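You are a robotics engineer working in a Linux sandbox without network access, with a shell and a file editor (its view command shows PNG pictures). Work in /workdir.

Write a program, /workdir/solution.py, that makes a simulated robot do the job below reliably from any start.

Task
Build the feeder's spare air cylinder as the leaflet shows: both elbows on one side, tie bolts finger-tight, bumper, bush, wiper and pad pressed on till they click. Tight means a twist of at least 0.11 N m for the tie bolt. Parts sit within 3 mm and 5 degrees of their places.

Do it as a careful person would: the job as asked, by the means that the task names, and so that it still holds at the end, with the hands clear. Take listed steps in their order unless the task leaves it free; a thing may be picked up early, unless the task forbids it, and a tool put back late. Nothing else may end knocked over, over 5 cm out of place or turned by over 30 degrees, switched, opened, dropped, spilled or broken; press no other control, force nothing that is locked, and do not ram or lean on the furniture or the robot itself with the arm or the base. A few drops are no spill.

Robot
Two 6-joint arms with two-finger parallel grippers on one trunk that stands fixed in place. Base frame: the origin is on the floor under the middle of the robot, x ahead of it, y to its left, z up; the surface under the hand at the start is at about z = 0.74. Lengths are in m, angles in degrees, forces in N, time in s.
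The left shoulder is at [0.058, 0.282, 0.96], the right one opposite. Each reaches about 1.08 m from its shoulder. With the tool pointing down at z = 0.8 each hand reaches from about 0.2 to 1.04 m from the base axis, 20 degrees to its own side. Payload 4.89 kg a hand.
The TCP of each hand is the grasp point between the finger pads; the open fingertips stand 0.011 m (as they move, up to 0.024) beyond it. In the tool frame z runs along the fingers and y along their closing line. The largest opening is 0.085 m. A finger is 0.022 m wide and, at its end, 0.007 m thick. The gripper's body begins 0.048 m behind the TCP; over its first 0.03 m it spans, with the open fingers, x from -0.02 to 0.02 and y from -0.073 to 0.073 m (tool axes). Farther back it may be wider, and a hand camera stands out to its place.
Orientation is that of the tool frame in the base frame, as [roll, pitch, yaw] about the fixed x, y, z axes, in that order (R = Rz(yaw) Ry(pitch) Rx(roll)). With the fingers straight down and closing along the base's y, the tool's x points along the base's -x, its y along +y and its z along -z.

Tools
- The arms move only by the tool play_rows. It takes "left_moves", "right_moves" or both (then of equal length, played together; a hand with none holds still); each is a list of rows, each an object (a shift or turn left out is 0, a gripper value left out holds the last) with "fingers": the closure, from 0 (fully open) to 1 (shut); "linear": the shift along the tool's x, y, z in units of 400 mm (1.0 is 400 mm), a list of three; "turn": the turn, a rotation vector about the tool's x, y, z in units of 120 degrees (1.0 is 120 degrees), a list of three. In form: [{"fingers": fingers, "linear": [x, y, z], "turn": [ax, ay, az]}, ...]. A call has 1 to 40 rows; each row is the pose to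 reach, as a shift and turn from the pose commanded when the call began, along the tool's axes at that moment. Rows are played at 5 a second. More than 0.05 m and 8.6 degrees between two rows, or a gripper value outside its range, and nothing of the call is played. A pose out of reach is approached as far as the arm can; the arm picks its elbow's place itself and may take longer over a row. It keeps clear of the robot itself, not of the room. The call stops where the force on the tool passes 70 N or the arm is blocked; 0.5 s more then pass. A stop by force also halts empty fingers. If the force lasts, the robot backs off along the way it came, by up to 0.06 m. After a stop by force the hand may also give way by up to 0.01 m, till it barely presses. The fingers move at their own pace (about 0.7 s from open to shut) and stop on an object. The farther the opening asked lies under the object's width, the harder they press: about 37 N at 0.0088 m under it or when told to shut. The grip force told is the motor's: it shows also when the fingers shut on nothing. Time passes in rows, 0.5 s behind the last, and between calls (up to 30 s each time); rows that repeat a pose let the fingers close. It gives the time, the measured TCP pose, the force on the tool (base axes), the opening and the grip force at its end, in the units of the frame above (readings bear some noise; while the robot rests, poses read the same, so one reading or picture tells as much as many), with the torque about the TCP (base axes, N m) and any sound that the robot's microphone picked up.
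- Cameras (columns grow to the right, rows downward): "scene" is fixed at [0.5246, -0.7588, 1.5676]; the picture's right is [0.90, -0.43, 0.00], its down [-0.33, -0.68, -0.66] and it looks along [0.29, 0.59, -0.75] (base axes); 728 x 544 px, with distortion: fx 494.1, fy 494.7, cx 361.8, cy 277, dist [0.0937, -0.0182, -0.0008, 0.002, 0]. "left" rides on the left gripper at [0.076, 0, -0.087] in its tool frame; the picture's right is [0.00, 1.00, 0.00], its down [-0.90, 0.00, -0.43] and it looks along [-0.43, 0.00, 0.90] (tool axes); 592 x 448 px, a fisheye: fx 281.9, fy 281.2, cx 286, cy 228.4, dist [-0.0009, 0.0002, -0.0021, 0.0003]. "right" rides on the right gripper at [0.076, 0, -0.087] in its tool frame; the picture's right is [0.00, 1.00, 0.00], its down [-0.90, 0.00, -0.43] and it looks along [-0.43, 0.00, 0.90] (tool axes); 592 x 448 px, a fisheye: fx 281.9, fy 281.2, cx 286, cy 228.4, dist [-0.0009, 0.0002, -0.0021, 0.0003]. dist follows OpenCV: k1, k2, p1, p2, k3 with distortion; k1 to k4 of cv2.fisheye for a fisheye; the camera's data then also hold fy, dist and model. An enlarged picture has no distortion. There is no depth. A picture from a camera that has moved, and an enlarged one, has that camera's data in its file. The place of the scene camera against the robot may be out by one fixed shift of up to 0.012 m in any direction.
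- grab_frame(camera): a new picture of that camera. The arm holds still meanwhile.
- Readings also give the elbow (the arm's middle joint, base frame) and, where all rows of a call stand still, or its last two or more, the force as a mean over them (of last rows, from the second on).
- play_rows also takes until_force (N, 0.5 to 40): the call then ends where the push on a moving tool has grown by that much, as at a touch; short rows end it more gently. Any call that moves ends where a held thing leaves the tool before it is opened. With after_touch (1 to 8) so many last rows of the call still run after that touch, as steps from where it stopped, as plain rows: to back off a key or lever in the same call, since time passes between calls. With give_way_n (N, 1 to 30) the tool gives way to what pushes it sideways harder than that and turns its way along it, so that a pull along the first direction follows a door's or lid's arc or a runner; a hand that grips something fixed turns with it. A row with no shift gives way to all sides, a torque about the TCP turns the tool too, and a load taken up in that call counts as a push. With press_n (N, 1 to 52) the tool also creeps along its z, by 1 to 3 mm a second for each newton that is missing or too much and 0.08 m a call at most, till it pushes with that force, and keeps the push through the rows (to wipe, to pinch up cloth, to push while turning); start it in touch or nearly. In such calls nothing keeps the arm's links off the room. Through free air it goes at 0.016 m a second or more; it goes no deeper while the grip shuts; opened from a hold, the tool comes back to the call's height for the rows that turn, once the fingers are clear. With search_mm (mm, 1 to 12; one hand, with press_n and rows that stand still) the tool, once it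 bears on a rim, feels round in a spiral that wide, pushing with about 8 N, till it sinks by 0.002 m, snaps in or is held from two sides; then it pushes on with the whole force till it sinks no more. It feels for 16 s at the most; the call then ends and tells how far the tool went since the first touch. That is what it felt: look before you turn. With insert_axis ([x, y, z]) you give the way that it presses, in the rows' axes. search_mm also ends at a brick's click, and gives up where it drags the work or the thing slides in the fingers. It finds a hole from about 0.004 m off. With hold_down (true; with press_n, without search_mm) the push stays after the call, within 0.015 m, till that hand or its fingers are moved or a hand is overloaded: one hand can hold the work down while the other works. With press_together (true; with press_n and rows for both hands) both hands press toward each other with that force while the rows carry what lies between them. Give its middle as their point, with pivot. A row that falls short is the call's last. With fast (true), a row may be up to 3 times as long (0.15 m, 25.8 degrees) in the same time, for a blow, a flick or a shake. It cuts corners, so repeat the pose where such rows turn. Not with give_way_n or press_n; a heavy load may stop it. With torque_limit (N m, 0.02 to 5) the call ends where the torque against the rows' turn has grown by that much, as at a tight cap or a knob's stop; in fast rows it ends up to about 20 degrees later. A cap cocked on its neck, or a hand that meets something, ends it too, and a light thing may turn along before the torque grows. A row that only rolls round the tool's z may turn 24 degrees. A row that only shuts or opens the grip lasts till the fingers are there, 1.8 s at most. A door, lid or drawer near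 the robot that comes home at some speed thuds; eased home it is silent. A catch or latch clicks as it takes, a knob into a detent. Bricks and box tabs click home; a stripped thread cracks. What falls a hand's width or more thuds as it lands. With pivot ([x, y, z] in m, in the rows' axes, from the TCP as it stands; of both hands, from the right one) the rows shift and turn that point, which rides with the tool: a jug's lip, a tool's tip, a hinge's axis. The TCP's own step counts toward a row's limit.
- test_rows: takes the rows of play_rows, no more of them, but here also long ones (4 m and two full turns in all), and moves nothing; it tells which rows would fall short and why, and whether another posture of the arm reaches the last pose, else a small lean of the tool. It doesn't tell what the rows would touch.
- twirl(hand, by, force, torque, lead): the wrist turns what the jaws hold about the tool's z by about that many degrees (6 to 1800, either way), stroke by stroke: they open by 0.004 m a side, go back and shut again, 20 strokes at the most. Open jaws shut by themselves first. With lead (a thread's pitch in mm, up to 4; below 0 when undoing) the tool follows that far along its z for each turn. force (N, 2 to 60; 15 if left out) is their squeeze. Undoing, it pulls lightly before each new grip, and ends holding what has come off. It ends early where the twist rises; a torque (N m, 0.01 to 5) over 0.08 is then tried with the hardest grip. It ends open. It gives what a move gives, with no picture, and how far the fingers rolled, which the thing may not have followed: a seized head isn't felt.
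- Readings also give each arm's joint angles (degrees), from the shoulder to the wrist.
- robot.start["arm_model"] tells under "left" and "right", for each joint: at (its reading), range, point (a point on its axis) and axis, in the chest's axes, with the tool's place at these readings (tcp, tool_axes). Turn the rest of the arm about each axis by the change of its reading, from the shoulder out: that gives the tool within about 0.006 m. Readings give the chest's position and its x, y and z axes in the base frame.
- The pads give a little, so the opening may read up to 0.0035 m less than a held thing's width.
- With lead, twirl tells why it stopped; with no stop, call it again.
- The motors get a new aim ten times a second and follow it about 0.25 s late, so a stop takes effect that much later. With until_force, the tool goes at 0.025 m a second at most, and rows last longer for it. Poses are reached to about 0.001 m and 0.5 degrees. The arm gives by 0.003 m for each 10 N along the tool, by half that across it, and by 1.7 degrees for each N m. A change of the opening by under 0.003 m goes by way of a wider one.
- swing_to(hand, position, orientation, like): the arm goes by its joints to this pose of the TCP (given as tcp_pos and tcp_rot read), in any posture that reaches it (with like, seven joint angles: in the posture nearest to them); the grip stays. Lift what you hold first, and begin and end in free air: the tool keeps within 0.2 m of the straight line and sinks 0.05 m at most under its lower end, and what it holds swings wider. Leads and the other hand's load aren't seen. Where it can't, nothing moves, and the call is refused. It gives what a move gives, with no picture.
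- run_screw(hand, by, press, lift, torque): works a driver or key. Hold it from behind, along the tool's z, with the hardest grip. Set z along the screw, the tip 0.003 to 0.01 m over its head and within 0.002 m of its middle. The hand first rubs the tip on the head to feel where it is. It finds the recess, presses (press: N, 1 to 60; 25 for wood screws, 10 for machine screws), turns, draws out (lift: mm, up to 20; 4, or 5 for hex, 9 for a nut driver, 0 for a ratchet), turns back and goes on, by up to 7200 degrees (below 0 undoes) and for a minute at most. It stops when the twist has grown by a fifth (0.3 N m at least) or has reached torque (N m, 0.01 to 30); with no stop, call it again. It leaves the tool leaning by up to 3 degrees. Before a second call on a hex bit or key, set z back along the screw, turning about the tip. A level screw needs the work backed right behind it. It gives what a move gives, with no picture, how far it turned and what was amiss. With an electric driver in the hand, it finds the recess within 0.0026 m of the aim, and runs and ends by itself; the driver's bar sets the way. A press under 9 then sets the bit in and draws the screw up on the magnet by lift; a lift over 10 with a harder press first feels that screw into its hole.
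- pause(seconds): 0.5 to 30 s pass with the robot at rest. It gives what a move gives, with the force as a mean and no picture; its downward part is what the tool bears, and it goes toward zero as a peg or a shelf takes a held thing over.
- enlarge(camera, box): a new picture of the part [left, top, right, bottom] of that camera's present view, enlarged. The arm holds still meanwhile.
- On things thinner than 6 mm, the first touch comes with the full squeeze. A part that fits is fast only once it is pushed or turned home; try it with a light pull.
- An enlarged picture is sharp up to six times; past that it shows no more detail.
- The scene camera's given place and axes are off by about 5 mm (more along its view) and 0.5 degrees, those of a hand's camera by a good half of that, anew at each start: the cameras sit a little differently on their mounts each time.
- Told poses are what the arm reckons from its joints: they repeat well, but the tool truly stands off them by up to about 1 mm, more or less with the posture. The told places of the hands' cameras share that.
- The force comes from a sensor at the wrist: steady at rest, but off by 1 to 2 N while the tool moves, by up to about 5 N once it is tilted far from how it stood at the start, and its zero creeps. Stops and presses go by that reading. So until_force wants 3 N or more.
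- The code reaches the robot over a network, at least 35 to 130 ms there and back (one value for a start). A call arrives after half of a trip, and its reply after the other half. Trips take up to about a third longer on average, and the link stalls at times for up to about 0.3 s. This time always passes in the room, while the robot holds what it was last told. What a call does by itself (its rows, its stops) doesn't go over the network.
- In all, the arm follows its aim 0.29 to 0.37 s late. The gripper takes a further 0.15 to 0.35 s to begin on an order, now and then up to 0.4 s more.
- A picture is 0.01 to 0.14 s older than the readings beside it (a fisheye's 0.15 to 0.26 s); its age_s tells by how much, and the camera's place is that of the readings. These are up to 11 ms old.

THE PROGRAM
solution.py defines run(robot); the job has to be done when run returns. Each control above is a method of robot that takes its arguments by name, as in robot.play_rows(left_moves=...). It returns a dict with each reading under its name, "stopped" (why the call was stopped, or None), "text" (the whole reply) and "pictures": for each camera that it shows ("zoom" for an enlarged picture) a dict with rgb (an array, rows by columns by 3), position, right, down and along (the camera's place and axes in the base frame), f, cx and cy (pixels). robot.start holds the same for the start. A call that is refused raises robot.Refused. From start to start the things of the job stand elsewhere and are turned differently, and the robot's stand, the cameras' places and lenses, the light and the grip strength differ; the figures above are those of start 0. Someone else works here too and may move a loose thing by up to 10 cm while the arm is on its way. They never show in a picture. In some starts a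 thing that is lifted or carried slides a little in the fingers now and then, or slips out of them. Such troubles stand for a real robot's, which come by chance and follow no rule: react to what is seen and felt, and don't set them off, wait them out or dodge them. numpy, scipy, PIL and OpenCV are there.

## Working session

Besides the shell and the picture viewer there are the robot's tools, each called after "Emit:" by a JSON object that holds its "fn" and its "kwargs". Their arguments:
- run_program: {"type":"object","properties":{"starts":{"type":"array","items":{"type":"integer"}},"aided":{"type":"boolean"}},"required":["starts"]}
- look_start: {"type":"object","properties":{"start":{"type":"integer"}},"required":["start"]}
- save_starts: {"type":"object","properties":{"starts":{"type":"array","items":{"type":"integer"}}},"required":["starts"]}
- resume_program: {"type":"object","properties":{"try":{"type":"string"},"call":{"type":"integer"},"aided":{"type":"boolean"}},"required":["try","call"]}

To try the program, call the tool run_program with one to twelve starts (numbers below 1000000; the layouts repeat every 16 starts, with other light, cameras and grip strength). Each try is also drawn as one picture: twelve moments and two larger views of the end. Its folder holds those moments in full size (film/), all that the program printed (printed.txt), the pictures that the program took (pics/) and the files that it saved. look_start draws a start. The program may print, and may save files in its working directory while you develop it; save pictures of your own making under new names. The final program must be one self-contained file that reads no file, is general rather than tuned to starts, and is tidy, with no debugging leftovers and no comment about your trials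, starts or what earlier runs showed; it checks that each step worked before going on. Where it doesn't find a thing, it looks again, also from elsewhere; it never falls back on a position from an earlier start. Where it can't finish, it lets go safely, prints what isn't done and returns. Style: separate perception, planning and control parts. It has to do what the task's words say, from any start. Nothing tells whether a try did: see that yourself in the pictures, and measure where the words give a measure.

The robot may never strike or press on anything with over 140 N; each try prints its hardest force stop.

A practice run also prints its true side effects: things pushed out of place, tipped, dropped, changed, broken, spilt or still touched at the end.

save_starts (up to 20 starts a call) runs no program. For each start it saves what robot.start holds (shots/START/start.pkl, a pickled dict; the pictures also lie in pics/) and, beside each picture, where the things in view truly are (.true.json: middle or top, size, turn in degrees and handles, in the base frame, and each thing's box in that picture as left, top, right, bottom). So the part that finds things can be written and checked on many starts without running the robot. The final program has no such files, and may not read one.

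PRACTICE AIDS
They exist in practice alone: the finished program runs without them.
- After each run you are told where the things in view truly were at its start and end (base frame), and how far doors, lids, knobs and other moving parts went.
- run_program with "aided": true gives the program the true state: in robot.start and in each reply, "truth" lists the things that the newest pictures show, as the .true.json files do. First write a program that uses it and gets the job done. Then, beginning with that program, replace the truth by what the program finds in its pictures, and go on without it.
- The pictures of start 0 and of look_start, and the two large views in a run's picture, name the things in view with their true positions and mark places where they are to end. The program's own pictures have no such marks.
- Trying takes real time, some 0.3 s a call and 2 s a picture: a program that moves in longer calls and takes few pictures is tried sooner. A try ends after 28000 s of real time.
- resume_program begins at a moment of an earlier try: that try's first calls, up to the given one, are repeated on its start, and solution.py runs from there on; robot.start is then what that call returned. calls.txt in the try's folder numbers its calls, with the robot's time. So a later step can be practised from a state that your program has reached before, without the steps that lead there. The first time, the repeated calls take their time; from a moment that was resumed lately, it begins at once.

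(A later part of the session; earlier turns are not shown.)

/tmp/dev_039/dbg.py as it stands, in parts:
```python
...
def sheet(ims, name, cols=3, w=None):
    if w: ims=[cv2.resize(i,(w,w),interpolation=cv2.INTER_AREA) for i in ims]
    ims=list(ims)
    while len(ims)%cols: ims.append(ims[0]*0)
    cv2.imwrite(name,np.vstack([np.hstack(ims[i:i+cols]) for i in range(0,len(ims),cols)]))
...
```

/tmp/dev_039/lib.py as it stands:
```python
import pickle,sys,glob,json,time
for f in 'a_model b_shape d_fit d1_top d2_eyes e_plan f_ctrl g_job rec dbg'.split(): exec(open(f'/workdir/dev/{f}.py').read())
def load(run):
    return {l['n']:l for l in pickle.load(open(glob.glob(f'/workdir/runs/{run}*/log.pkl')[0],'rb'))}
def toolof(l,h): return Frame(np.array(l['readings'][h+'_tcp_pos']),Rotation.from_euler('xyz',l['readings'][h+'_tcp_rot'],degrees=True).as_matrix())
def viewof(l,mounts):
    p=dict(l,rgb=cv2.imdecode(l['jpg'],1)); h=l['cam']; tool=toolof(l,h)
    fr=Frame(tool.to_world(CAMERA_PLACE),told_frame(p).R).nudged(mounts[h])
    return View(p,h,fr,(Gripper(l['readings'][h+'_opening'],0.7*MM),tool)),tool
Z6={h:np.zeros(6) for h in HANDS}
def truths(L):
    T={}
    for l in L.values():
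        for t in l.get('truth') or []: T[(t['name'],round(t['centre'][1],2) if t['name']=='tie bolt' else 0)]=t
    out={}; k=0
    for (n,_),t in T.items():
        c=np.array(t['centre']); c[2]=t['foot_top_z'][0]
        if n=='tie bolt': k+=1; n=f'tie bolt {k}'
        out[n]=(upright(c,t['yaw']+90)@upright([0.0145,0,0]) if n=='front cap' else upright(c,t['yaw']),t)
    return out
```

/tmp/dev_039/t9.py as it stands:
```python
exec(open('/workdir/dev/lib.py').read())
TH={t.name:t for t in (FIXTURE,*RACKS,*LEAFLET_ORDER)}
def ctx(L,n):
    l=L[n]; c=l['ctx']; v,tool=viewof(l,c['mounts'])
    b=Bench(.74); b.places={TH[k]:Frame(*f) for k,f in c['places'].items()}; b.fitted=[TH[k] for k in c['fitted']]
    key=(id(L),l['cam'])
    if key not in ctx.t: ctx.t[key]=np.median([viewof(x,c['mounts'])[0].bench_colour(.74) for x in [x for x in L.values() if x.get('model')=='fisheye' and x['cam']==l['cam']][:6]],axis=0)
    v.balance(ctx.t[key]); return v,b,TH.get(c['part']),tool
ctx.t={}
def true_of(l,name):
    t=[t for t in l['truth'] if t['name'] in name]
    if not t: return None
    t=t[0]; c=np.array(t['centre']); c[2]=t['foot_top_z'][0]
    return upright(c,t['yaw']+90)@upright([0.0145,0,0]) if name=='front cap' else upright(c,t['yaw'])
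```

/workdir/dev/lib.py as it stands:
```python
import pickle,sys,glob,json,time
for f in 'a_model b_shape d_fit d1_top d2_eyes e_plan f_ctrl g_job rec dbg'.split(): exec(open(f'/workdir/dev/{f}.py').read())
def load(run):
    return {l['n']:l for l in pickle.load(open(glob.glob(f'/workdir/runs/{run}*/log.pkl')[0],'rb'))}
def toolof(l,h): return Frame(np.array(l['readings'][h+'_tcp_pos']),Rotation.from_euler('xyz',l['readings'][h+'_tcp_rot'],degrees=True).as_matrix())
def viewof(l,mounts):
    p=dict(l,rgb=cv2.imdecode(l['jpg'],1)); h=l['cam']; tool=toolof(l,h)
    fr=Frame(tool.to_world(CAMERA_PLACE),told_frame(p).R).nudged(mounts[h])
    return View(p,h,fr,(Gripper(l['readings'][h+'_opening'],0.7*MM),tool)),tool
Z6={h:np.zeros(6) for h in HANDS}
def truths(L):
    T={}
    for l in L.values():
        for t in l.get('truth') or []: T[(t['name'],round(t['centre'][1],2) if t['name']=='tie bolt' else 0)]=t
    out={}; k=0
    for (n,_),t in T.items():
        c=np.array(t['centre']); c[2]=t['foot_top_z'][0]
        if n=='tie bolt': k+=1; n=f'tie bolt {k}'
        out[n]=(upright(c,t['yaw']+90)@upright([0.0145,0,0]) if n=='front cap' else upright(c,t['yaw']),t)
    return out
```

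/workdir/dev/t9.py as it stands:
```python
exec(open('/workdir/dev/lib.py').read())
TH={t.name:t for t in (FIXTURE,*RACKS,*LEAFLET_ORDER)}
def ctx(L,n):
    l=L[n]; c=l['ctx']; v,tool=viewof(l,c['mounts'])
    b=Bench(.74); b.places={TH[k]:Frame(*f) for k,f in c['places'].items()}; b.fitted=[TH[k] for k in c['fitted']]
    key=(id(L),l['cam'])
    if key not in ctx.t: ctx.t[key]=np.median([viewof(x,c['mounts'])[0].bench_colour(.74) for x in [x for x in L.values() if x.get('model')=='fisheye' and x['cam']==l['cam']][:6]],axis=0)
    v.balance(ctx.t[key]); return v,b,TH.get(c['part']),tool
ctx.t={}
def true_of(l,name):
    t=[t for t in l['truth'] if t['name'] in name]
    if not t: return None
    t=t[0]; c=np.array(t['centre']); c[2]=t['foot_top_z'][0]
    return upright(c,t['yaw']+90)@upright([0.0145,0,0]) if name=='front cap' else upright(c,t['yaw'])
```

Emit:
{"fn": "run_program", "kwargs": {"starts": [16,17,18,19,20,21,22,23,24,25,26,31], "aided": true}}

```text
start 16: the program ran to its end; ended at 655 s after 312 calls; force stops 0; side effects: rm cushion on the floor; rm pad on the floor; rm bolt2 was dropped, not set down; rm bolt1 was dropped, not set down; rm guide was dropped, not set down; rm barrel was dropped, not set down; picture: runs/040_start16/film.png
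truly, at the start (base frame, m): green seal middle [0.752, 0.35, 0.76], turned -84.0 degrees; black cushion middle [0.728, -0.164, 0.746], turned -51.0 degrees; piston rod middle [0.866, 0.105, 0.833], turned -145.0 degrees; brown sensing ring middle [0.76, 0.27, 0.762], turned -84.0 degrees; white stop tube middle [0.706, 0.064, 0.751], turned -139.0 degrees; barrel middle [0.92, -0.18, 0.795], turned 167.0 degrees; front cap middle [0.76, -0.509, 0.761], turned 7.0 degrees; orange bumper middle [0.767, 0.201, 0.762], turned -84.0 degrees; flanged bush middle [0.953, -0.372, 0.754], turned -175.0 degrees; blue wiper middle [0.773, 0.141, 0.762], turned -84.0 degrees; red pusher pad middle [0.573, -0.178, 0.751], turned -144.0 degrees; tie bolt middle [0.797, -0.264, 0.831], turned -109.0 degrees; tie bolt middle [0.782, -0.306, 0.831], turned -109.0 degrees; tie bolt middle [0.767, -0.349, 0.831], turned -109.0 degrees; tie bolt middle [0.753, -0.391, 0.831], turned -109.0 degrees; bolt holder middle [0.774, -0.325, 0.765], turned -109.0 degrees
truly, at the end (base frame, m): green seal middle [0.752, 0.35, 0.76], turned -84.0 degrees; black cushion middle [0.093, -0.99, 0.016], turned 27.0 degrees; piston rod middle [0.866, 0.105, 0.833], turned -145.0 degrees; brown sensing ring middle [0.76, 0.27, 0.762], turned -84.0 degrees; white stop tube middle [0.711, 0.065, 0.751], turned -136.0 degrees; barrel middle [1.099, -0.143, 0.769], turned -96.0 degrees; front cap middle [0.76, -0.509, 0.761], turned 7.0 degrees; orange bumper middle [0.767, 0.201, 0.762], turned -84.0 degrees; flanged bush middle [0.884, -0.316, 0.754], turned 162.0 degrees; blue wiper middle [0.8, 0.164, 0.754], turned -60.0 degrees; red pusher pad middle [0.27, -1.074, 0.011], turned 114.0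 degrees; tie bolt middle [0.797, -0.264, 0.831], turned -109.0 degrees; tie bolt middle [0.912, 0.151, 0.746], turned 165.0 degrees; tie bolt middle [0.692, 0.073, 0.745], turned -163.0 degrees; tie bolt middle [0.753, -0.391, 0.831], turned -109.0 degrees; peg board middle [0.762, 0.25, 0.751], turned -84.0 degrees
[135] skip the fingers met something on their way down
[225] black cushion [0.093, -0.99, 0.016] 90
[225] barrel [1.099, -0.143, 0.769] 90
[240] flanged bush [0.884, -0.316, 0.754] 180
[258] blue wiper [0.8, 0.164, 0.754] 0
[277] red pusher pad [0.27, -1.074, 0.011] 180
[278] tie bolt [0.912, 0.151, 0.746] 88
[293] tie bolt [0.692, 0.073, 0.745] 88
[312] calls 312 real 686 cpu 108

start 17: the program ran to its end; ended at 593 s after 307 calls; force stops 0; side effects: rm bolt0 was dropped, not set down; rm barrel was dropped, not set down; rm bolt1 was dropped, not set down; picture: runs/040_start17/film.png
truly, at the start (base frame, m): green seal middle [0.695, 0.458, 0.76], turned -80.0 degrees; black cushion middle [0.892, 0.488, 0.746], turned -174.0 degrees; piston rod middle [0.653, 0.151, 0.833], turned 67.0 degrees; brown sensing ring middle [0.709, 0.379, 0.762], turned -80.0 degrees; white stop tube middle [0.958, 0.118, 0.751], turned -98.0 degrees; barrel middle [0.693, -0.223, 0.795], turned -179.0 degrees; front cap middle [0.588, -0.187, 0.761], turned 56.0 degrees; orange bumper middle [0.721, 0.31, 0.762], turned -80.0 degrees; flanged bush middle [0.752, -0.408, 0.754], turned 45.0 degrees; blue wiper middle [0.731, 0.251, 0.762], turned -80.0 degrees; red pusher pad middle [0.957, -0.294, 0.751], turned 166.0 degrees; tie bolt middle [0.79, -0.109, 0.831], turned -68.0 degrees; tie bolt middle [0.806, -0.151, 0.831], turned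 -68.0 degrees; tie bolt middle [0.823, -0.193, 0.831], turned -68.0 degrees; tie bolt middle [0.839, -0.234, 0.831], turned -68.0 degrees; peg board middle [0.712, 0.36, 0.751], turned -80.0 degrees
truly, at the end (base frame, m): green seal middle [0.694, 0.458, 0.76], turned -80.0 degrees; black cushion middle [0.879, 0.435, 0.746], turned -173.0 degrees; piston rod middle [0.653, 0.151, 0.833], turned 67.0 degrees; brown sensing ring middle [0.721, 0.308, 0.77], turned -73.0 degrees; white stop tube middle [0.959, 0.111, 0.754], turned -108.0 degrees; barrel middle [0.813, -0.378, 0.768], turned 30.0 degrees; front cap middle [0.588, -0.187, 0.761], turned 56.0 degrees; orange bumper middle [0.721, 0.309, 0.762], turned -82.0 degrees; flanged bush middle [0.746, -0.348, 0.754], turned 53.0 degrees; blue wiper middle [0.731, 0.251, 0.762], turned -80.0 degrees; red pusher pad middle [1.162, -0.301, 0.76], turned -100.0 degrees; tie bolt middle [0.62, -0.139, 0.746], turned -99.0 degrees; tie bolt middle [0.808, 0.314, 0.746], turned 0.0 degrees; tie bolt middle [0.823, -0.193, 0.831], turned -68.0 degrees; tie bolt middle [0.839, -0.235, 0.831], turned -68.0 degrees; piston stand middle [0.875, 0.31, 0.748], turned -90.0 degrees
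[107] skip the flanged bush is not where it was
[183] black cushion [0.879, 0.435, 0.746] 0
[202] brown sensing ring [0.721, 0.308, 0.77] 0
[220] white stop tube [0.959, 0.111, 0.754] 90
[235] barrel [0.813, -0.378, 0.768] 90
[254] red pusher pad [1.162, -0.301, 0.76] 90
[269] tie bolt [0.62, -0.139, 0.746] 88
[287] tie bolt [0.808, 0.314, 0.746] 88
[307] calls 307 real 660 cpu 77

start 18: the program ran to its end; ended at 378 s after 188 calls; force stops 0; side effects: rm pad on the floor; rm bolt0 was dropped, not set down; rm guide was dropped, not set down; rm bolt1 was dropped, not set down; picture: runs/040_start18/film.png
truly, at the start (base frame, m): green seal middle [0.665, 0.404, 0.76], turned -89.0 degrees; black cushion middle [0.86, 0.206, 0.746], turned -37.0 degrees; piston rod middle [0.76, 0.196, 0.833], turned 129.0 degrees; brown sensing ring middle [0.666, 0.324, 0.762], turned -89.0 degrees; white stop tube middle [0.578, 0.252, 0.751], turned -138.0 degrees; barrel middle [0.838, 0.094, 0.795], turned -168.0 degrees; front cap middle [0.581, -0.133, 0.761], turned -80.0 degrees; orange bumper middle [0.667, 0.254, 0.762], turned -89.0 degrees; flanged bush middle [0.656, -0.321, 0.754], turned -159.0 degrees; blue wiper middle [0.668, 0.194, 0.762], turned -89.0 degrees; red pusher pad middle [0.53, -0.01, 0.751], turned 37.0 degrees; tie bolt middle [0.794, -0.094, 0.831], turned -70.0 degrees; tie bolt middle [0.809, -0.137, 0.831], turned -70.0 degrees; tie bolt middle [0.825, -0.179, 0.831], turned -70.0 degrees; tie bolt middle [0.841, -0.221, 0.831], turned -70.0 degrees; peg board middle [0.666, 0.304, 0.751], turned -89.0 degrees
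truly, at the end (base frame, m): 
[188] calls 188 real 482 cpu 70

start 19: the program ran to its end; ended at 658 s after 356 calls; force stops 0; side effects: none; picture: runs/040_start19/film.png
truly, at the start (base frame, m): green seal middle [0.717, 0.354, 0.76], turned -90.0 degrees; black cushion middle [0.716, 0.08, 0.746], turned -79.0 degrees; piston rod middle [0.866, -0.033, 0.833], turned -67.0 degrees; brown sensing ring middle [0.716, 0.274, 0.762], turned -90.0 degrees; white stop tube middle [0.921, 0.081, 0.751], turned -46.0 degrees; barrel middle [0.595, -0.003, 0.795], turned -41.0 degrees; front cap middle [0.584, -0.223, 0.761], turned 145.0 degrees; orange bumper middle [0.716, 0.204, 0.762], turned -90.0 degrees; flanged bush middle [0.62, -0.121, 0.754], turned -98.0 degrees; blue wiper middle [0.715, 0.144, 0.762], turned -90.0 degrees; red pusher pad middle [0.635, -0.414, 0.751], turned 110.0 degrees; tie bolt middle [0.866, -0.168, 0.831], turned -75.0 degrees; tie bolt middle [0.878, -0.211, 0.831], turned -75.0 degrees; tie bolt middle [0.889, -0.255, 0.831], turned -75.0 degrees; tie bolt middle [0.901, -0.298, 0.831], turned -75.0 degrees; peg board middle [0.716, 0.254, 0.751], turned -90.0 degrees
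truly, at the end (base frame, m): green seal middle [0.717, 0.354, 0.76], turned -90.0 degrees; black cushion middle [0.59, 0.044, 0.755], turned -105.0 degrees; piston rod middle [0.866, -0.033, 0.833], turned -67.0 degrees; brown sensing ring middle [0.716, 0.274, 0.762], turned -90.0 degrees; white stop tube middle [0.887, -0.124, 0.754], turned -101.0 degrees; barrel middle [0.441, -0.364, 0.769], turned -23.0 degrees; front cap middle [0.584, -0.223, 0.761], turned 145.0 degrees; orange bumper middle [0.731, 0.137, 0.765], turned -103.0 degrees; flanged bush middle [0.86, 0.058, 0.754], turned 28.0 degrees; blue wiper middle [0.722, 0.139, 0.761], turned -99.0 degrees; red pusher pad middle [0.598, -0.654, 0.76], turned 42.0 degrees; tie bolt middle [0.761, -0.226, 0.746], turned -46.0 degrees; tie bolt middle [0.951, -0.198, 0.772], turned -44.0 degrees; tie bolt middle [0.89, -0.255, 0.831], turned -75.0 degrees; tie bolt middle [0.901, -0.298, 0.831], turned -75.0 degrees; bolt holder middle [0.882, -0.232, 0.765], turned -75.0 degrees
[189] black cushion [0.59, 0.044, 0.755] 90
[208] white stop tube [0.887, -0.124, 0.754] 90
[227] barrel [0.441, -0.364, 0.769] 90
[245] orange bumper [0.731, 0.137, 0.765] 35
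[264] flanged bush [0.86, 0.058, 0.754] 180
[282] blue wiper [0.722, 0.139, 0.761] 35
[300] red pusher pad [0.598, -0.654, 0.76] 90
[319] tie bolt [0.761, -0.226, 0.746] 88
[337] tie bolt [0.951, -0.198, 0.772] 107
[356] calls 356 real 678 cpu 76

start 20: the program ran to its end; ended at 503 s after 261 calls; force stops 0; side effects: rm piston on the floor; rm pad on the floor; rm piston was dropped, not set down; rm guide was dropped, not set down; rm bolt0 was dropped, not set down; picture: runs/040_start20/film.png
truly, at the start (base frame, m): green seal middle [0.737, 0.332, 0.76], turned -100.0 degrees; black cushion middle [0.77, -0.151, 0.746], turned -62.0 degrees; piston rod middle [0.98, 0.271, 0.833], turned -13.0 degrees; brown sensing ring middle [0.722, 0.253, 0.762], turned -100.0 degrees; white stop tube middle [0.831, 0.381, 0.751], turned 145.0 degrees; barrel middle [0.866, 0.078, 0.795], turned 29.0 degrees; front cap middle [0.784, -0.528, 0.761], turned -105.0 degrees; orange bumper middle [0.71, 0.184, 0.762], turned -100.0 degrees; flanged bush middle [0.743, -0.216, 0.754], turned 159.0 degrees; blue wiper middle [0.699, 0.125, 0.762], turned -100.0 degrees; red pusher pad middle [0.766, -0.289, 0.751], turned -35.0 degrees; tie bolt middle [0.894, -0.119, 0.831], turned -64.0 degrees; tie bolt middle [0.914, -0.159, 0.831], turned -64.0 degrees; tie bolt middle [0.933, -0.2, 0.831], turned -64.0 degrees; tie bolt middle [0.953, -0.24, 0.831], turned -64.0 degrees; peg board middle [0.719, 0.233, 0.751], turned -100.0 degrees
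truly, at the end (base frame, m): green seal middle [0.737, 0.332, 0.76], turned -100.0 degrees; black cushion middle [0.77, -0.133, 0.746], turned -65.0 degrees; piston rod middle [0.235, -0.075, 0.051], turned -77.0 degrees; brown sensing ring middle [0.722, 0.252, 0.762], turned -99.0 degrees; white stop tube middle [0.663, 0.278, 0.751], turned 8.0 degrees; barrel middle [0.866, 0.078, 0.795], turned 29.0 degrees; front cap middle [0.784, -0.528, 0.761], turned -105.0 degrees; orange bumper middle [0.71, 0.184, 0.762], turned -100.0 degrees; flanged bush middle [0.708, -0.264, 0.754], turned 144.0 degrees; blue wiper middle [0.7, 0.124, 0.762], turned -104.0 degrees; tie bolt middle [0.815, 0.0, 0.755], turned -153.0 degrees; tie bolt middle [0.914, -0.158, 0.831], turned -56.0 degrees; tie bolt middle [0.933, -0.2, 0.831], turned -64.0 degrees; tie bolt middle [0.953, -0.24, 0.831], turned -64.0 degrees; bolt holder middle [0.921, -0.179, 0.765], turned -64.0 degrees; piston stand middle [0.875, 0.21, 0.748], turned -90.0 degrees
[83] skip the tie bolt 2 left the fingers
[151] skip the blue wiper left the fingers
[186] black cushion [0.77, -0.133, 0.746] 0
[204] piston rod [0.233, -0.074, 0.052] 69
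[204] white stop tube [0.663, 0.278, 0.751] 0
[223] flanged bush [0.708, -0.264, 0.754] 79
[242] red pusher pad [-0.098, -0.787, 0.011] 180
[242] tie bolt [0.815, 0.0, 0.755] 90
[261] calls 261 real 577 cpu 71

start 21: the program ran to its end; ended at 667 s after 357 calls; force stops 0; side effects: rm guide was dropped, not set down; rm bolt1 was dropped, not set down; rm piston was dropped, not set down; rm bolt0 was dropped, not set down; picture: runs/040_start21/film.png
truly, at the start (base frame, m): green seal middle [0.63, 0.415, 0.76], turned -85.0 degrees; black cushion middle [0.839, -0.037, 0.746], turned 171.0 degrees; piston rod middle [0.493, 0.094, 0.833], turned 82.0 degrees; brown sensing ring middle [0.637, 0.335, 0.762], turned -85.0 degrees; white stop tube middle [0.746, 0.403, 0.751], turned 120.0 degrees; barrel middle [0.541, -0.016, 0.795], turned -130.0 degrees; front cap middle [0.427, -0.135, 0.761], turned -50.0 degrees; orange bumper middle [0.643, 0.265, 0.762], turned -85.0 degrees; flanged bush middle [0.73, -0.265, 0.754], turned -34.0 degrees; blue wiper middle [0.648, 0.206, 0.762], turned -85.0 degrees; red pusher pad middle [0.873, -0.19, 0.751], turned 8.0 degrees; tie bolt middle [0.769, -0.023, 0.831], turned -105.0 degrees; tie bolt middle [0.757, -0.066, 0.831], turned -105.0 degrees; tie bolt middle [0.746, -0.11, 0.831], turned -105.0 degrees; tie bolt middle [0.735, -0.153, 0.831], turned -105.0 degrees; peg board middle [0.639, 0.315, 0.751], turned -85.0 degrees
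truly, at the end (base frame, m): green seal middle [0.63, 0.415, 0.76], turned -85.0 degrees; black cushion middle [0.785, -0.004, 0.796], turned -177.0 degrees; piston rod middle [0.67, 0.134, 0.767], turned -98.0 degrees; brown sensing ring middle [0.637, 0.335, 0.762], turned -85.0 degrees; white stop tube middle [0.74, 0.361, 0.751], turned -140.0 degrees; barrel middle [0.541, -0.016, 0.795], turned -130.0 degrees; front cap middle [0.427, -0.135, 0.761], turned -50.0 degrees; orange bumper middle [0.61, 0.277, 0.754], turned 40.0 degrees; flanged bush middle [0.622, -0.285, 0.754], turned 41.0 degrees; blue wiper middle [0.617, 0.175, 0.76], turned 15.0 degrees; red pusher pad middle [0.79, -0.167, 0.751], turned -26.0 degrees; tie bolt middle [0.687, 0.124, 0.756], turned -130.0 degrees; tie bolt middle [0.766, 0.029, 0.752], turned -50.0 degrees; tie bolt middle [0.746, -0.11, 0.831], turned -105.0 degrees; tie bolt middle [0.735, -0.153, 0.831], turned -105.0 degrees; bolt holder middle [0.751, -0.086, 0.765], turned -105.0 degrees
[189] black cushion [0.785, -0.004, 0.796] 0
[207] piston rod [0.67, 0.134, 0.767] 88
[226] white stop tube [0.74, 0.361, 0.751] 180
[244] orange bumper [0.61, 0.277, 0.754] 0
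[262] flanged bush [0.622, -0.285, 0.754] 79
[281] blue wiper [0.617, 0.175, 0.76] 125
[300] red pusher pad [0.79, -0.167, 0.751] 180
[319] tie bolt [0.687, 0.124, 0.756] 89
[338] tie bolt [0.766, 0.029, 0.752] 93
[357] calls 357 real 635 cpu 75

start 22: the program ran to its end; ended at 585 s after 292 calls; force stops 0; side effects: rm piston was dropped, not set down; rm guide was dropped, not set down; rm bolt0 was dropped, not set down; picture: runs/040_start22/film.png
truly, at the start (base frame, m): green seal middle [0.559, 0.214, 0.76], turned -113.0 degrees; black cushion middle [0.756, -0.041, 0.746], turned -68.0 degrees; piston rod middle [0.887, 0.29, 0.833], turned 62.0 degrees; brown sensing ring middle [0.528, 0.141, 0.762], turned -113.0 degrees; white stop tube middle [0.804, 0.387, 0.751], turned -26.0 degrees; barrel middle [0.79, 0.089, 0.795], turned -12.0 degrees; front cap middle [0.595, -0.221, 0.761], turned -117.0 degrees; orange bumper middle [0.5, 0.076, 0.762], turned -113.0 degrees; flanged bush middle [0.674, -0.476, 0.754], turned 62.0 degrees; blue wiper middle [0.476, 0.021, 0.762], turned -113.0 degrees; red pusher pad middle [0.628, -0.387, 0.751], turned 101.0 degrees; tie bolt middle [0.839, -0.061, 0.831], turned -87.0 degrees; tie bolt middle [0.841, -0.106, 0.831], turned -87.0 degrees; tie bolt middle [0.844, -0.151, 0.831], turned -87.0 degrees; tie bolt middle [0.846, -0.196, 0.831], turned -87.0 degrees; piston stand middle [0.775, 0.21, 0.748], turned -90.0 degrees
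truly, at the end (base frame, m): green seal middle [0.559, 0.214, 0.76], turned -113.0 degrees; black cushion middle [0.756, -0.041, 0.746], turned -68.0 degrees; piston rod middle [0.834, 0.018, 0.757], turned 98.0 degrees; brown sensing ring middle [0.528, 0.141, 0.762], turned -113.0 degrees; white stop tube middle [0.784, 0.338, 0.751], turned -24.0 degrees; barrel middle [0.794, 0.094, 0.795], turned -9.0 degrees; front cap middle [0.595, -0.221, 0.761], turned -116.0 degrees; orange bumper middle [0.5, 0.076, 0.762], turned -113.0 degrees; flanged bush middle [0.614, -0.357, 0.754], turned -72.0 degrees; blue wiper middle [0.609, 0.064, 0.744], turned -172.0 degrees; red pusher pad middle [0.629, -0.389, 0.751], turned 102.0 degrees; tie bolt middle [0.752, -0.087, 0.753], turned -12.0 degrees; tie bolt middle [0.811, -0.175, 0.746], turned 33.0 degrees; tie bolt middle [0.844, -0.151, 0.831], turned -87.0 degrees; tie bolt middle [0.846, -0.196, 0.831], turned -87.0 degrees; bolt holder middle [0.841, -0.127, 0.765], turned -87.0 degrees
[122] skip the fingers met something on their way down
[131] skip the fingers met something on their way down
[179] piston rod [0.834, 0.018, 0.757] 96
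[198] white stop tube [0.784, 0.338, 0.751] 0
[216] flanged bush [0.614, -0.357, 0.754] 79
[235] blue wiper [0.609, 0.064, 0.744] 180
[254] tie bolt [0.752, -0.087, 0.753] 94
[273] tie bolt [0.811, -0.175, 0.746] 88
[292] calls 292 real 566 cpu 73

start 23: the program ran to its end; ended at 624 s after 317 calls; force stops 0; side effects: rm magnet on the floor; rm guide was dropped, not set down; rm piston was dropped, not set down; rm bolt1 was dropped, not set down; rm bolt0 was dropped, not set down; picture: runs/040_start23/film.png
truly, at the start (base frame, m): green seal middle [0.723, 0.275, 0.76], turned -94.0 degrees; black cushion middle [0.708, -0.131, 0.746], turned -85.0 degrees; piston rod middle [0.997, -0.078, 0.833], turned -32.0 degrees; brown sensing ring middle [0.718, 0.195, 0.762], turned -94.0 degrees; white stop tube middle [0.954, 0.09, 0.751], turned -104.0 degrees; barrel middle [0.859, -0.446, 0.795], turned 176.0 degrees; front cap middle [0.813, -0.325, 0.761], turned -103.0 degrees; orange bumper middle [0.713, 0.126, 0.762], turned -94.0 degrees; flanged bush middle [0.996, -0.201, 0.754], turned -95.0 degrees; blue wiper middle [0.709, 0.066, 0.762], turned -94.0 degrees; red pusher pad middle [0.751, -0.227, 0.751], turned -62.0 degrees; tie bolt middle [0.936, -0.179, 0.831], turned -96.0 degrees; tie bolt middle [0.931, -0.224, 0.831], turned -96.0 degrees; tie bolt middle [0.927, -0.269, 0.831], turned -96.0 degrees; tie bolt middle [0.922, -0.314, 0.831], turned -96.0 degrees; peg board middle [0.717, 0.175, 0.751], turned -94.0 degrees
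truly, at the end (base frame, m): green seal middle [0.723, 0.275, 0.76], turned -94.0 degrees; black cushion middle [0.739, -0.077, 0.746], turned 2.0 degrees; piston rod middle [1.046, -0.14, 0.757], turned -18.0 degrees; white stop tube middle [0.886, -0.2, 0.754], turned -158.0 degrees; barrel middle [0.859, -0.446, 0.795], turned 176.0 degrees; front cap middle [0.813, -0.325, 0.761], turned -104.0 degrees; orange bumper middle [0.713, 0.126, 0.762], turned -94.0 degrees; flanged bush middle [1.097, -0.259, 0.754], turned -155.0 degrees; blue wiper middle [0.709, 0.067, 0.762], turned -101.0 degrees; red pusher pad middle [0.884, -0.384, 0.76], turned 126.0 degrees; tie bolt middle [0.9, -0.04, 0.746], turned 175.0 degrees; tie bolt middle [0.916, -0.078, 0.746], turned 173.0 degrees; tie bolt middle [0.927, -0.269, 0.831], turned -96.0 degrees; tie bolt middle [0.922, -0.314, 0.831], turned -96.0 degrees; bolt holder middle [0.927, -0.245, 0.765], turned -96.0 degrees; leaflet middle [1.154, 0.011, 0.873], turned -89.0 degrees
[189] black cushion [0.739, -0.077, 0.746] 0
[207] piston rod [1.046, -0.14, 0.757] 96
[225] brown sensing ring [-2.493, 0.343, 0.022] 90
[226] white stop tube [0.886, -0.2, 0.754] 90
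[244] flanged bush [1.097, -0.259, 0.754] 180
[262] red pusher pad [0.884, -0.384, 0.76] 90
[280] tie bolt [0.9, -0.04, 0.746] 88
[298] tie bolt [0.916, -0.078, 0.746] 88
[317] calls 317 real 645 cpu 73

start 24: the program ran to its end; ended at 613 s after 317 calls; force stops 0; side effects: rm pad on the floor; rm guide was dropped, not set down; rm bolt0 was dropped, not set down; rm bolt1 was dropped, not set down; picture: runs/040_start24/film.png
truly, at the start (base frame, m): green seal middle [0.66, 0.383, 0.76], turned -116.0 degrees; black cushion middle [0.778, -0.077, 0.746], turned 18.0 degrees; piston rod middle [0.79, 0.098, 0.833], turned -86.0 degrees; brown sensing ring middle [0.624, 0.312, 0.762], turned -116.0 degrees; white stop tube middle [0.862, 0.055, 0.751], turned 1.0 degrees; barrel middle [0.735, -0.412, 0.795], turned -39.0 degrees; front cap middle [0.451, -0.339, 0.761], turned 155.0 degrees; orange bumper middle [0.593, 0.249, 0.762], turned -116.0 degrees; flanged bush middle [0.631, -0.184, 0.754], turned -138.0 degrees; blue wiper middle [0.567, 0.195, 0.762], turned -116.0 degrees; red pusher pad middle [0.454, -0.12, 0.751], turned 116.0 degrees; tie bolt middle [0.827, -0.16, 0.831], turned -84.0 degrees; tie bolt middle [0.832, -0.204, 0.831], turned -84.0 degrees; tie bolt middle [0.837, -0.249, 0.831], turned -84.0 degrees; tie bolt middle [0.841, -0.294, 0.831], turned -84.0 degrees; peg board middle [0.616, 0.294, 0.751], turned -116.0 degrees
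truly, at the end (base frame, m): green seal middle [0.66, 0.383, 0.76], turned -116.0 degrees; black cushion middle [0.757, -0.092, 0.746], turned -44.0 degrees; piston rod middle [0.611, -0.04, 0.783], turned -28.0 degrees; brown sensing ring middle [0.624, 0.312, 0.762], turned -116.0 degrees; white stop tube middle [0.868, 0.084, 0.751], turned -67.0 degrees; barrel middle [0.735, -0.412, 0.795], turned -39.0 degrees; front cap middle [0.451, -0.339, 0.761], turned 155.0 degrees; orange bumper middle [0.736, 0.15, 0.744], turned 11.0 degrees; flanged bush middle [0.658, 0.1, 0.754], turned -82.0 degrees; blue wiper middle [0.567, 0.195, 0.762], turned -116.0 degrees; tie bolt middle [0.686, -0.157, 0.746], turned -59.0 degrees; tie bolt middle [0.434, 0.033, 0.746], turned 112.0 degrees; tie bolt middle [0.837, -0.249, 0.831], turned -84.0 degrees; tie bolt middle [0.841, -0.294, 0.831], turned -84.0 degrees; peg board middle [0.615, 0.294, 0.751], turned -116.0 degrees; piston stand middle [0.775, 0.26, 0.748], turned -90.0 degrees
[187] black cushion [0.757, -0.092, 0.746] 180
[205] piston rod [0.611, -0.04, 0.783] 113
[223] white stop tube [0.868, 0.084, 0.751] 180
[242] orange bumper [0.736, 0.15, 0.744] 0
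[260] flanged bush [0.658, 0.1, 0.754] 79
[278] red pusher pad [-0.678, 0.042, 0.02] 90
[278] tie bolt [0.686, -0.157, 0.746] 88
[297] tie bolt [0.434, 0.033, 0.746] 88
[317] calls 317 real 585 cpu 72

start 25: the program ran to its end; ended at 622 s after 333 calls; force stops 0; side effects: rm bolt0 was dropped, not set down; rm piston was dropped, not set down; rm bolt1 was dropped, not set down; rm guide was dropped, not set down; picture: runs/040_start25/film.png
truly, at the start (base frame, m): green seal middle [0.775, 0.343, 0.76], turned -90.0 degrees; black cushion middle [0.68, 0.298, 0.746], turned -22.0 degrees; piston rod middle [0.87, 0.147, 0.833], turned -161.0 degrees; brown sensing ring middle [0.774, 0.263, 0.762], turned -90.0 degrees; white stop tube middle [0.865, 0.388, 0.751], turned 165.0 degrees; barrel middle [0.805, -0.133, 0.795], turned 82.0 degrees; front cap middle [0.563, -0.242, 0.761], turned -25.0 degrees; orange bumper middle [0.774, 0.193, 0.762], turned -90.0 degrees; flanged bush middle [0.984, -0.301, 0.754], turned 120.0 degrees; blue wiper middle [0.774, 0.133, 0.762], turned -90.0 degrees; red pusher pad middle [0.929, -0.047, 0.751], turned 11.0 degrees; tie bolt middle [0.776, -0.212, 0.831], turned -70.0 degrees; tie bolt middle [0.791, -0.254, 0.831], turned -70.0 degrees; tie bolt middle [0.807, -0.296, 0.831], turned -70.0 degrees; tie bolt middle [0.822, -0.339, 0.831], turned -70.0 degrees; peg board middle [0.774, 0.243, 0.751], turned -90.0 degrees
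truly, at the end (base frame, m): green seal middle [0.775, 0.347, 0.76], turned -90.0 degrees; black cushion middle [0.682, 0.176, 0.746], turned 159.0 degrees; piston rod middle [0.72, 0.178, 0.757], turned -172.0 degrees; brown sensing ring middle [0.774, 0.266, 0.762], turned -90.0 degrees; white stop tube middle [0.985, 0.363, 0.751], turned -145.0 degrees; barrel middle [0.806, -0.135, 0.795], turned 81.0 degrees; front cap middle [0.563, -0.242, 0.761], turned -25.0 degrees; orange bumper middle [0.816, 0.105, 0.751], turned -159.0 degrees; flanged bush middle [0.81, -0.479, 0.754], turned 123.0 degrees; blue wiper middle [0.766, 0.123, 0.765], turned -26.0 degrees; red pusher pad middle [0.909, -0.054, 0.751], turned 2.0 degrees; tie bolt middle [0.806, -0.125, 0.819], turned -55.0 degrees; tie bolt middle [0.792, -0.254, 0.831], turned -52.0 degrees; tie bolt middle [0.807, -0.296, 0.831], turned -70.0 degrees; tie bolt middle [0.822, -0.339, 0.831], turned -70.0 degrees; bolt holder middle [0.797, -0.274, 0.765], turned -70.0 degrees
[187] black cushion [0.682, 0.176, 0.746] 180
[206] piston rod [0.72, 0.178, 0.757] 96
[224] white stop tube [0.985, 0.363, 0.751] 180
[239] orange bumper [0.816, 0.105, 0.751] 160
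[257] flanged bush [0.81, -0.479, 0.754] 0
[276] blue wiper [0.766, 0.123, 0.765] 90
[295] red pusher pad [0.909, -0.054, 0.751] 0
[314] tie bolt [0.806, -0.125, 0.819] 23
[333] calls 333 real 620 cpu 74

start 26: the program ran to its end; ended at 590 s after 308 calls; force stops 0; side effects: rm barrel was dropped, not set down; rm bolt1 was dropped, not set down; rm guide was dropped, not set down; picture: runs/040_start26/film.png
truly, at the start (base frame, m): green seal middle [0.587, 0.269, 0.76], turned -83.0 degrees; black cushion middle [0.62, -0.121, 0.746], turned -127.0 degrees; piston rod middle [0.672, 0.429, 0.833], turned -103.0 degrees; brown sensing ring middle [0.597, 0.189, 0.762], turned -83.0 degrees; white stop tube middle [0.854, 0.02, 0.751], turned 25.0 degrees; barrel middle [0.751, -0.274, 0.795], turned 109.0 degrees; front cap middle [0.52, -0.369, 0.761], turned -12.0 degrees; orange bumper middle [0.606, 0.12, 0.762], turned -83.0 degrees; flanged bush middle [0.987, -0.206, 0.754], turned 6.0 degrees; blue wiper middle [0.613, 0.06, 0.762], turned -83.0 degrees; red pusher pad middle [0.877, -0.302, 0.751], turned -102.0 degrees; tie bolt middle [0.842, -0.069, 0.831], turned -117.0 degrees; tie bolt middle [0.822, -0.11, 0.831], turned -117.0 degrees; tie bolt middle [0.802, -0.15, 0.831], turned -117.0 degrees; tie bolt middle [0.782, -0.19, 0.831], turned -117.0 degrees; peg board middle [0.6, 0.169, 0.751], turned -83.0 degrees
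truly, at the end (base frame, m): green seal middle [0.587, 0.269, 0.76], turned -83.0 degrees; black cushion middle [0.603, -0.067, 0.746], turned -123.0 degrees; piston rod middle [0.672, 0.429, 0.833], turned -103.0 degrees; brown sensing ring middle [0.597, 0.189, 0.762], turned -83.0 degrees; white stop tube middle [0.799, 0.017, 0.754], turned 57.0 degrees; barrel middle [0.67, -0.239, 0.769], turned 119.0 degrees; front cap middle [0.52, -0.369, 0.761], turned -12.0 degrees; orange bumper middle [0.612, 0.105, 0.762], turned -82.0 degrees; flanged bush middle [0.948, -0.15, 0.754], turned 143.0 degrees; blue wiper middle [0.613, 0.06, 0.762], turned -83.0 degrees; red pusher pad middle [1.177, -0.405, 0.751], turned 173.0 degrees; tie bolt middle [0.761, -0.1, 0.757], turned -42.0 degrees; tie bolt middle [0.665, -0.033, 0.771], turned -144.0 degrees; tie bolt middle [0.802, -0.15, 0.831], turned -117.0 degrees; tie bolt middle [0.782, -0.19, 0.831], turned -117.0 degrees; bolt holder middle [0.811, -0.127, 0.765], turned -117.0 degrees
[133] skip the black cushion is not where it was
[183] white stop tube [0.799, 0.017, 0.754] 90
[202] barrel [0.67, -0.239, 0.769] 90
[221] orange bumper [0.612, 0.105, 0.762] 24
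[240] flanged bush [0.948, -0.15, 0.754] 180
[259] red pusher pad [1.177, -0.405, 0.751] 180
[271] tie bolt [0.761, -0.1, 0.757] 96
[289] tie bolt [0.665, -0.033, 0.771] 99
[308] calls 308 real 643 cpu 76

start 31: the program ran to its end; ended at 584 s after 302 calls; force stops 0; side effects: rm front on the floor; rm pad on the floor; rm guide was dropped, not set down; rm front was dropped, not set down; rm bolt0 was dropped, not set down; rm bolt1 was dropped, not set down; picture: runs/040_start31/film.png
truly, at the start (base frame, m): green seal middle [0.668, 0.335, 0.76], turned -87.0 degrees; black cushion middle [0.846, 0.108, 0.746], turned 168.0 degrees; piston rod middle [1.047, 0.278, 0.833], turned -124.0 degrees; brown sensing ring middle [0.672, 0.255, 0.762], turned -87.0 degrees; white stop tube middle [0.88, 0.285, 0.751], turned 173.0 degrees; barrel middle [0.943, -0.058, 0.795], turned -40.0 degrees; front cap middle [0.718, -0.022, 0.761], turned -160.0 degrees; orange bumper middle [0.676, 0.185, 0.762], turned -87.0 degrees; flanged bush middle [0.98, -0.244, 0.754], turned -163.0 degrees; blue wiper middle [0.68, 0.125, 0.762], turned -87.0 degrees; red pusher pad middle [0.991, -0.359, 0.751], turned 110.0 degrees; tie bolt middle [0.901, -0.161, 0.831], turned -92.0 degrees; tie bolt middle [0.9, -0.206, 0.831], turned -92.0 degrees; tie bolt middle [0.899, -0.251, 0.831], turned -92.0 degrees; tie bolt middle [0.897, -0.296, 0.831], turned -92.0 degrees; peg board middle [0.674, 0.235, 0.751], turned -87.0 degrees
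truly, at the end (base frame, m): green seal middle [0.668, 0.335, 0.76], turned -87.0 degrees; black cushion middle [0.839, 0.068, 0.746], turned 163.0 degrees; piston rod middle [1.047, 0.278, 0.833], turned -124.0 degrees; brown sensing ring middle [0.672, 0.255, 0.762], turned -87.0 degrees; white stop tube middle [0.854, 0.169, 0.751], turned -2.0 degrees; barrel middle [0.944, -0.058, 0.795], turned -40.0 degrees; orange bumper middle [0.676, 0.185, 0.762], turned -87.0 degrees; flanged bush middle [0.949, -0.24, 0.754], turned 178.0 degrees; blue wiper middle [0.803, 0.109, 0.744], turned -74.0 degrees; tie bolt middle [0.914, -0.048, 0.746], turned 156.0 degrees; tie bolt middle [0.793, -0.108, 0.761], turned -143.0 degrees; tie bolt middle [0.899, -0.251, 0.831], turned -92.0 degrees; tie bolt middle [0.897, -0.296, 0.831], turned -92.0 degrees; bolt holder middle [0.898, -0.227, 0.765], turned -92.0 degrees; piston stand middle [0.925, 0.21, 0.748], turned -90.0 degrees; leaflet middle [1.164, 0.01, 0.873], turned -90.0 degrees
[189] black cushion [0.839, 0.068, 0.746] 0
[208] white stop tube [0.854, 0.169, 0.751] 180
[226] front cap [0.529, -0.703, 0.021] 0
[227] flanged bush [0.949, -0.24, 0.754] 79
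[245] blue wiper [0.803, 0.109, 0.744] 0
[264] red pusher pad [0.69, -0.643, 0.011] 180
[265] tie bolt [0.914, -0.048, 0.746] 88
[283] tie bolt [0.793, -0.108, 0.761] 77
[302] calls 302 real 547 cpu 71
```

```bash
cd /workdir && export OMP_NUM_THREADS=1; grep -h "grab_frame\|enlarge" runs/040_start19/trace.txt | awk '$1>165{printf "%s:%s ",$1,substr($2,1,1)}'; rm -f pics/m.png; python3 - <<'E'
exec(open('/workdir/dev/t9.py').read())
L=load('040_start19')
ns=[n for n in L if L[n].get('model')=='fisheye'][-6:]
ims=[cv2.imdecode(L[n]['jpg'],1)[::-1,::-1,::-1] for n in ns]
sheet(ims,'/workdir/pics/m.png',3)
E
```

```text
172:g 175:g 178:g 183:g 186:g 189:g 193:e 196:e 199:e 202:e 205:e 208:e 212:e 215:e 218:e 221:e 224:e 227:e 230:e 233:e 236:e 239:e 242:e 245:e 249:e 252:e 255:e 258:e 261:e 264:e 267:e 270:e 273:e 276:e 279:e 282:e 285:e 288:e 291:e 294:e 297:e 300:e 304:e 307:e 310:e 313:e 316:e 319:e 322:e 325:e 328:e 331:e 334:e 337:e 340:e 343:e 346:e 349:e 352:e 355:e 356:g 
```

View /workdir/pics/m.png

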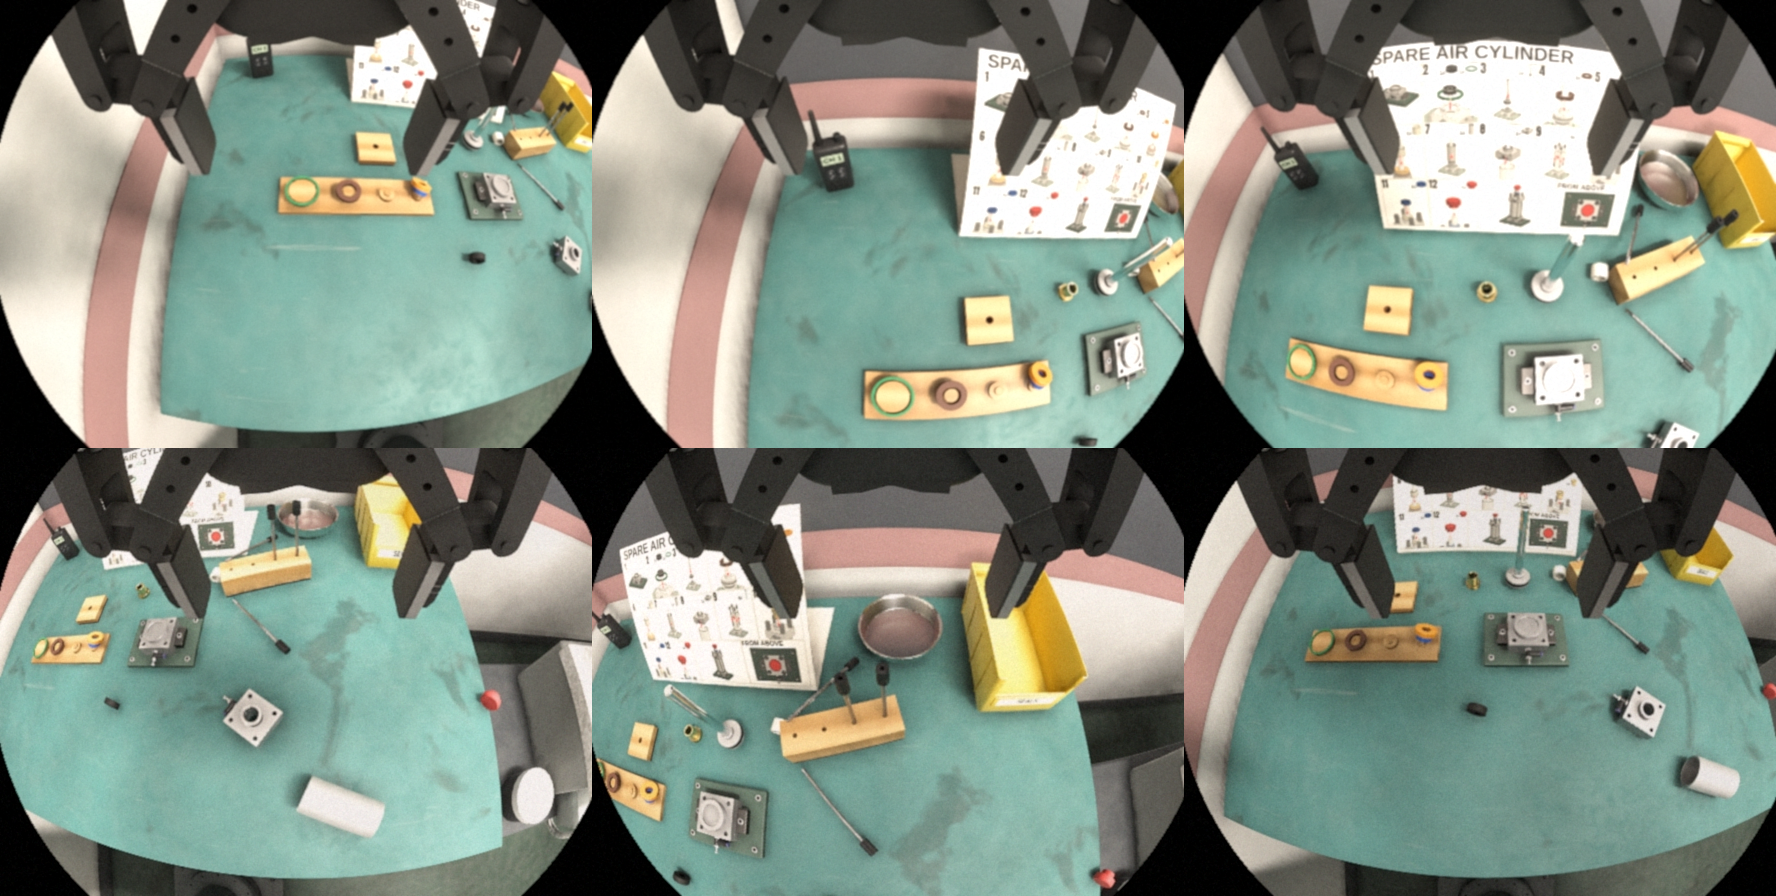

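```bash
cd /workdir && export OMP_NUM_THREADS=1; cat > dev/fl.py <<'E'
exec(open('/workdir/dev/t9.py').read())
RUNS=sorted(r.split('/')[-1] for r in glob.glob('/workdir/runs/040_*'))
def cases(run):
    L=load(run); out=[]
    for n,l in L.items():
        c=l.get('ctx')
        if c and c['kind']=='examine':
            if not out or out[-1][1]['centre']!=c['true']['centre']: out.append((TH[c['part']],c['true'],[]))
            out[-1][2].append(n)
    ctx.t.clear()
    return L,out
E
rm -f pics/m.png; python3 - <<'E'
exec(open('/workdir/dev/fl.py').read())
ims=[]
for run,names in (('040_start21',('flanged bush','red pusher pad','piston rod')),('040_start23',('flanged bush','red pusher pad','tie bolt 1'))):
    L,C=cases(run); seen=set()
    for part,t,ns in C:
        if part.name in names and part.name not in seen:
            seen.add(part.name)
            row=[cv2.imdecode(L[n]['jpg'],1)[::-1,::-1,::-1] for n in ns]
            ims+=row+[row[0]*0]*(6-len(row)); print(part.name,t['tilt'],row[0].shape)
sheet(ims,'/workdir/pics/m.png',6,230)
E
```

```text
piston rod 88 (592, 592, 3)
flanged bush 79 (592, 592, 3)
red pusher pad 180 (592, 592, 3)
flanged bush 180 (592, 592, 3)
red pusher pad 90 (592, 592, 3)
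tie bolt 1 88 (592, 592, 3)
```

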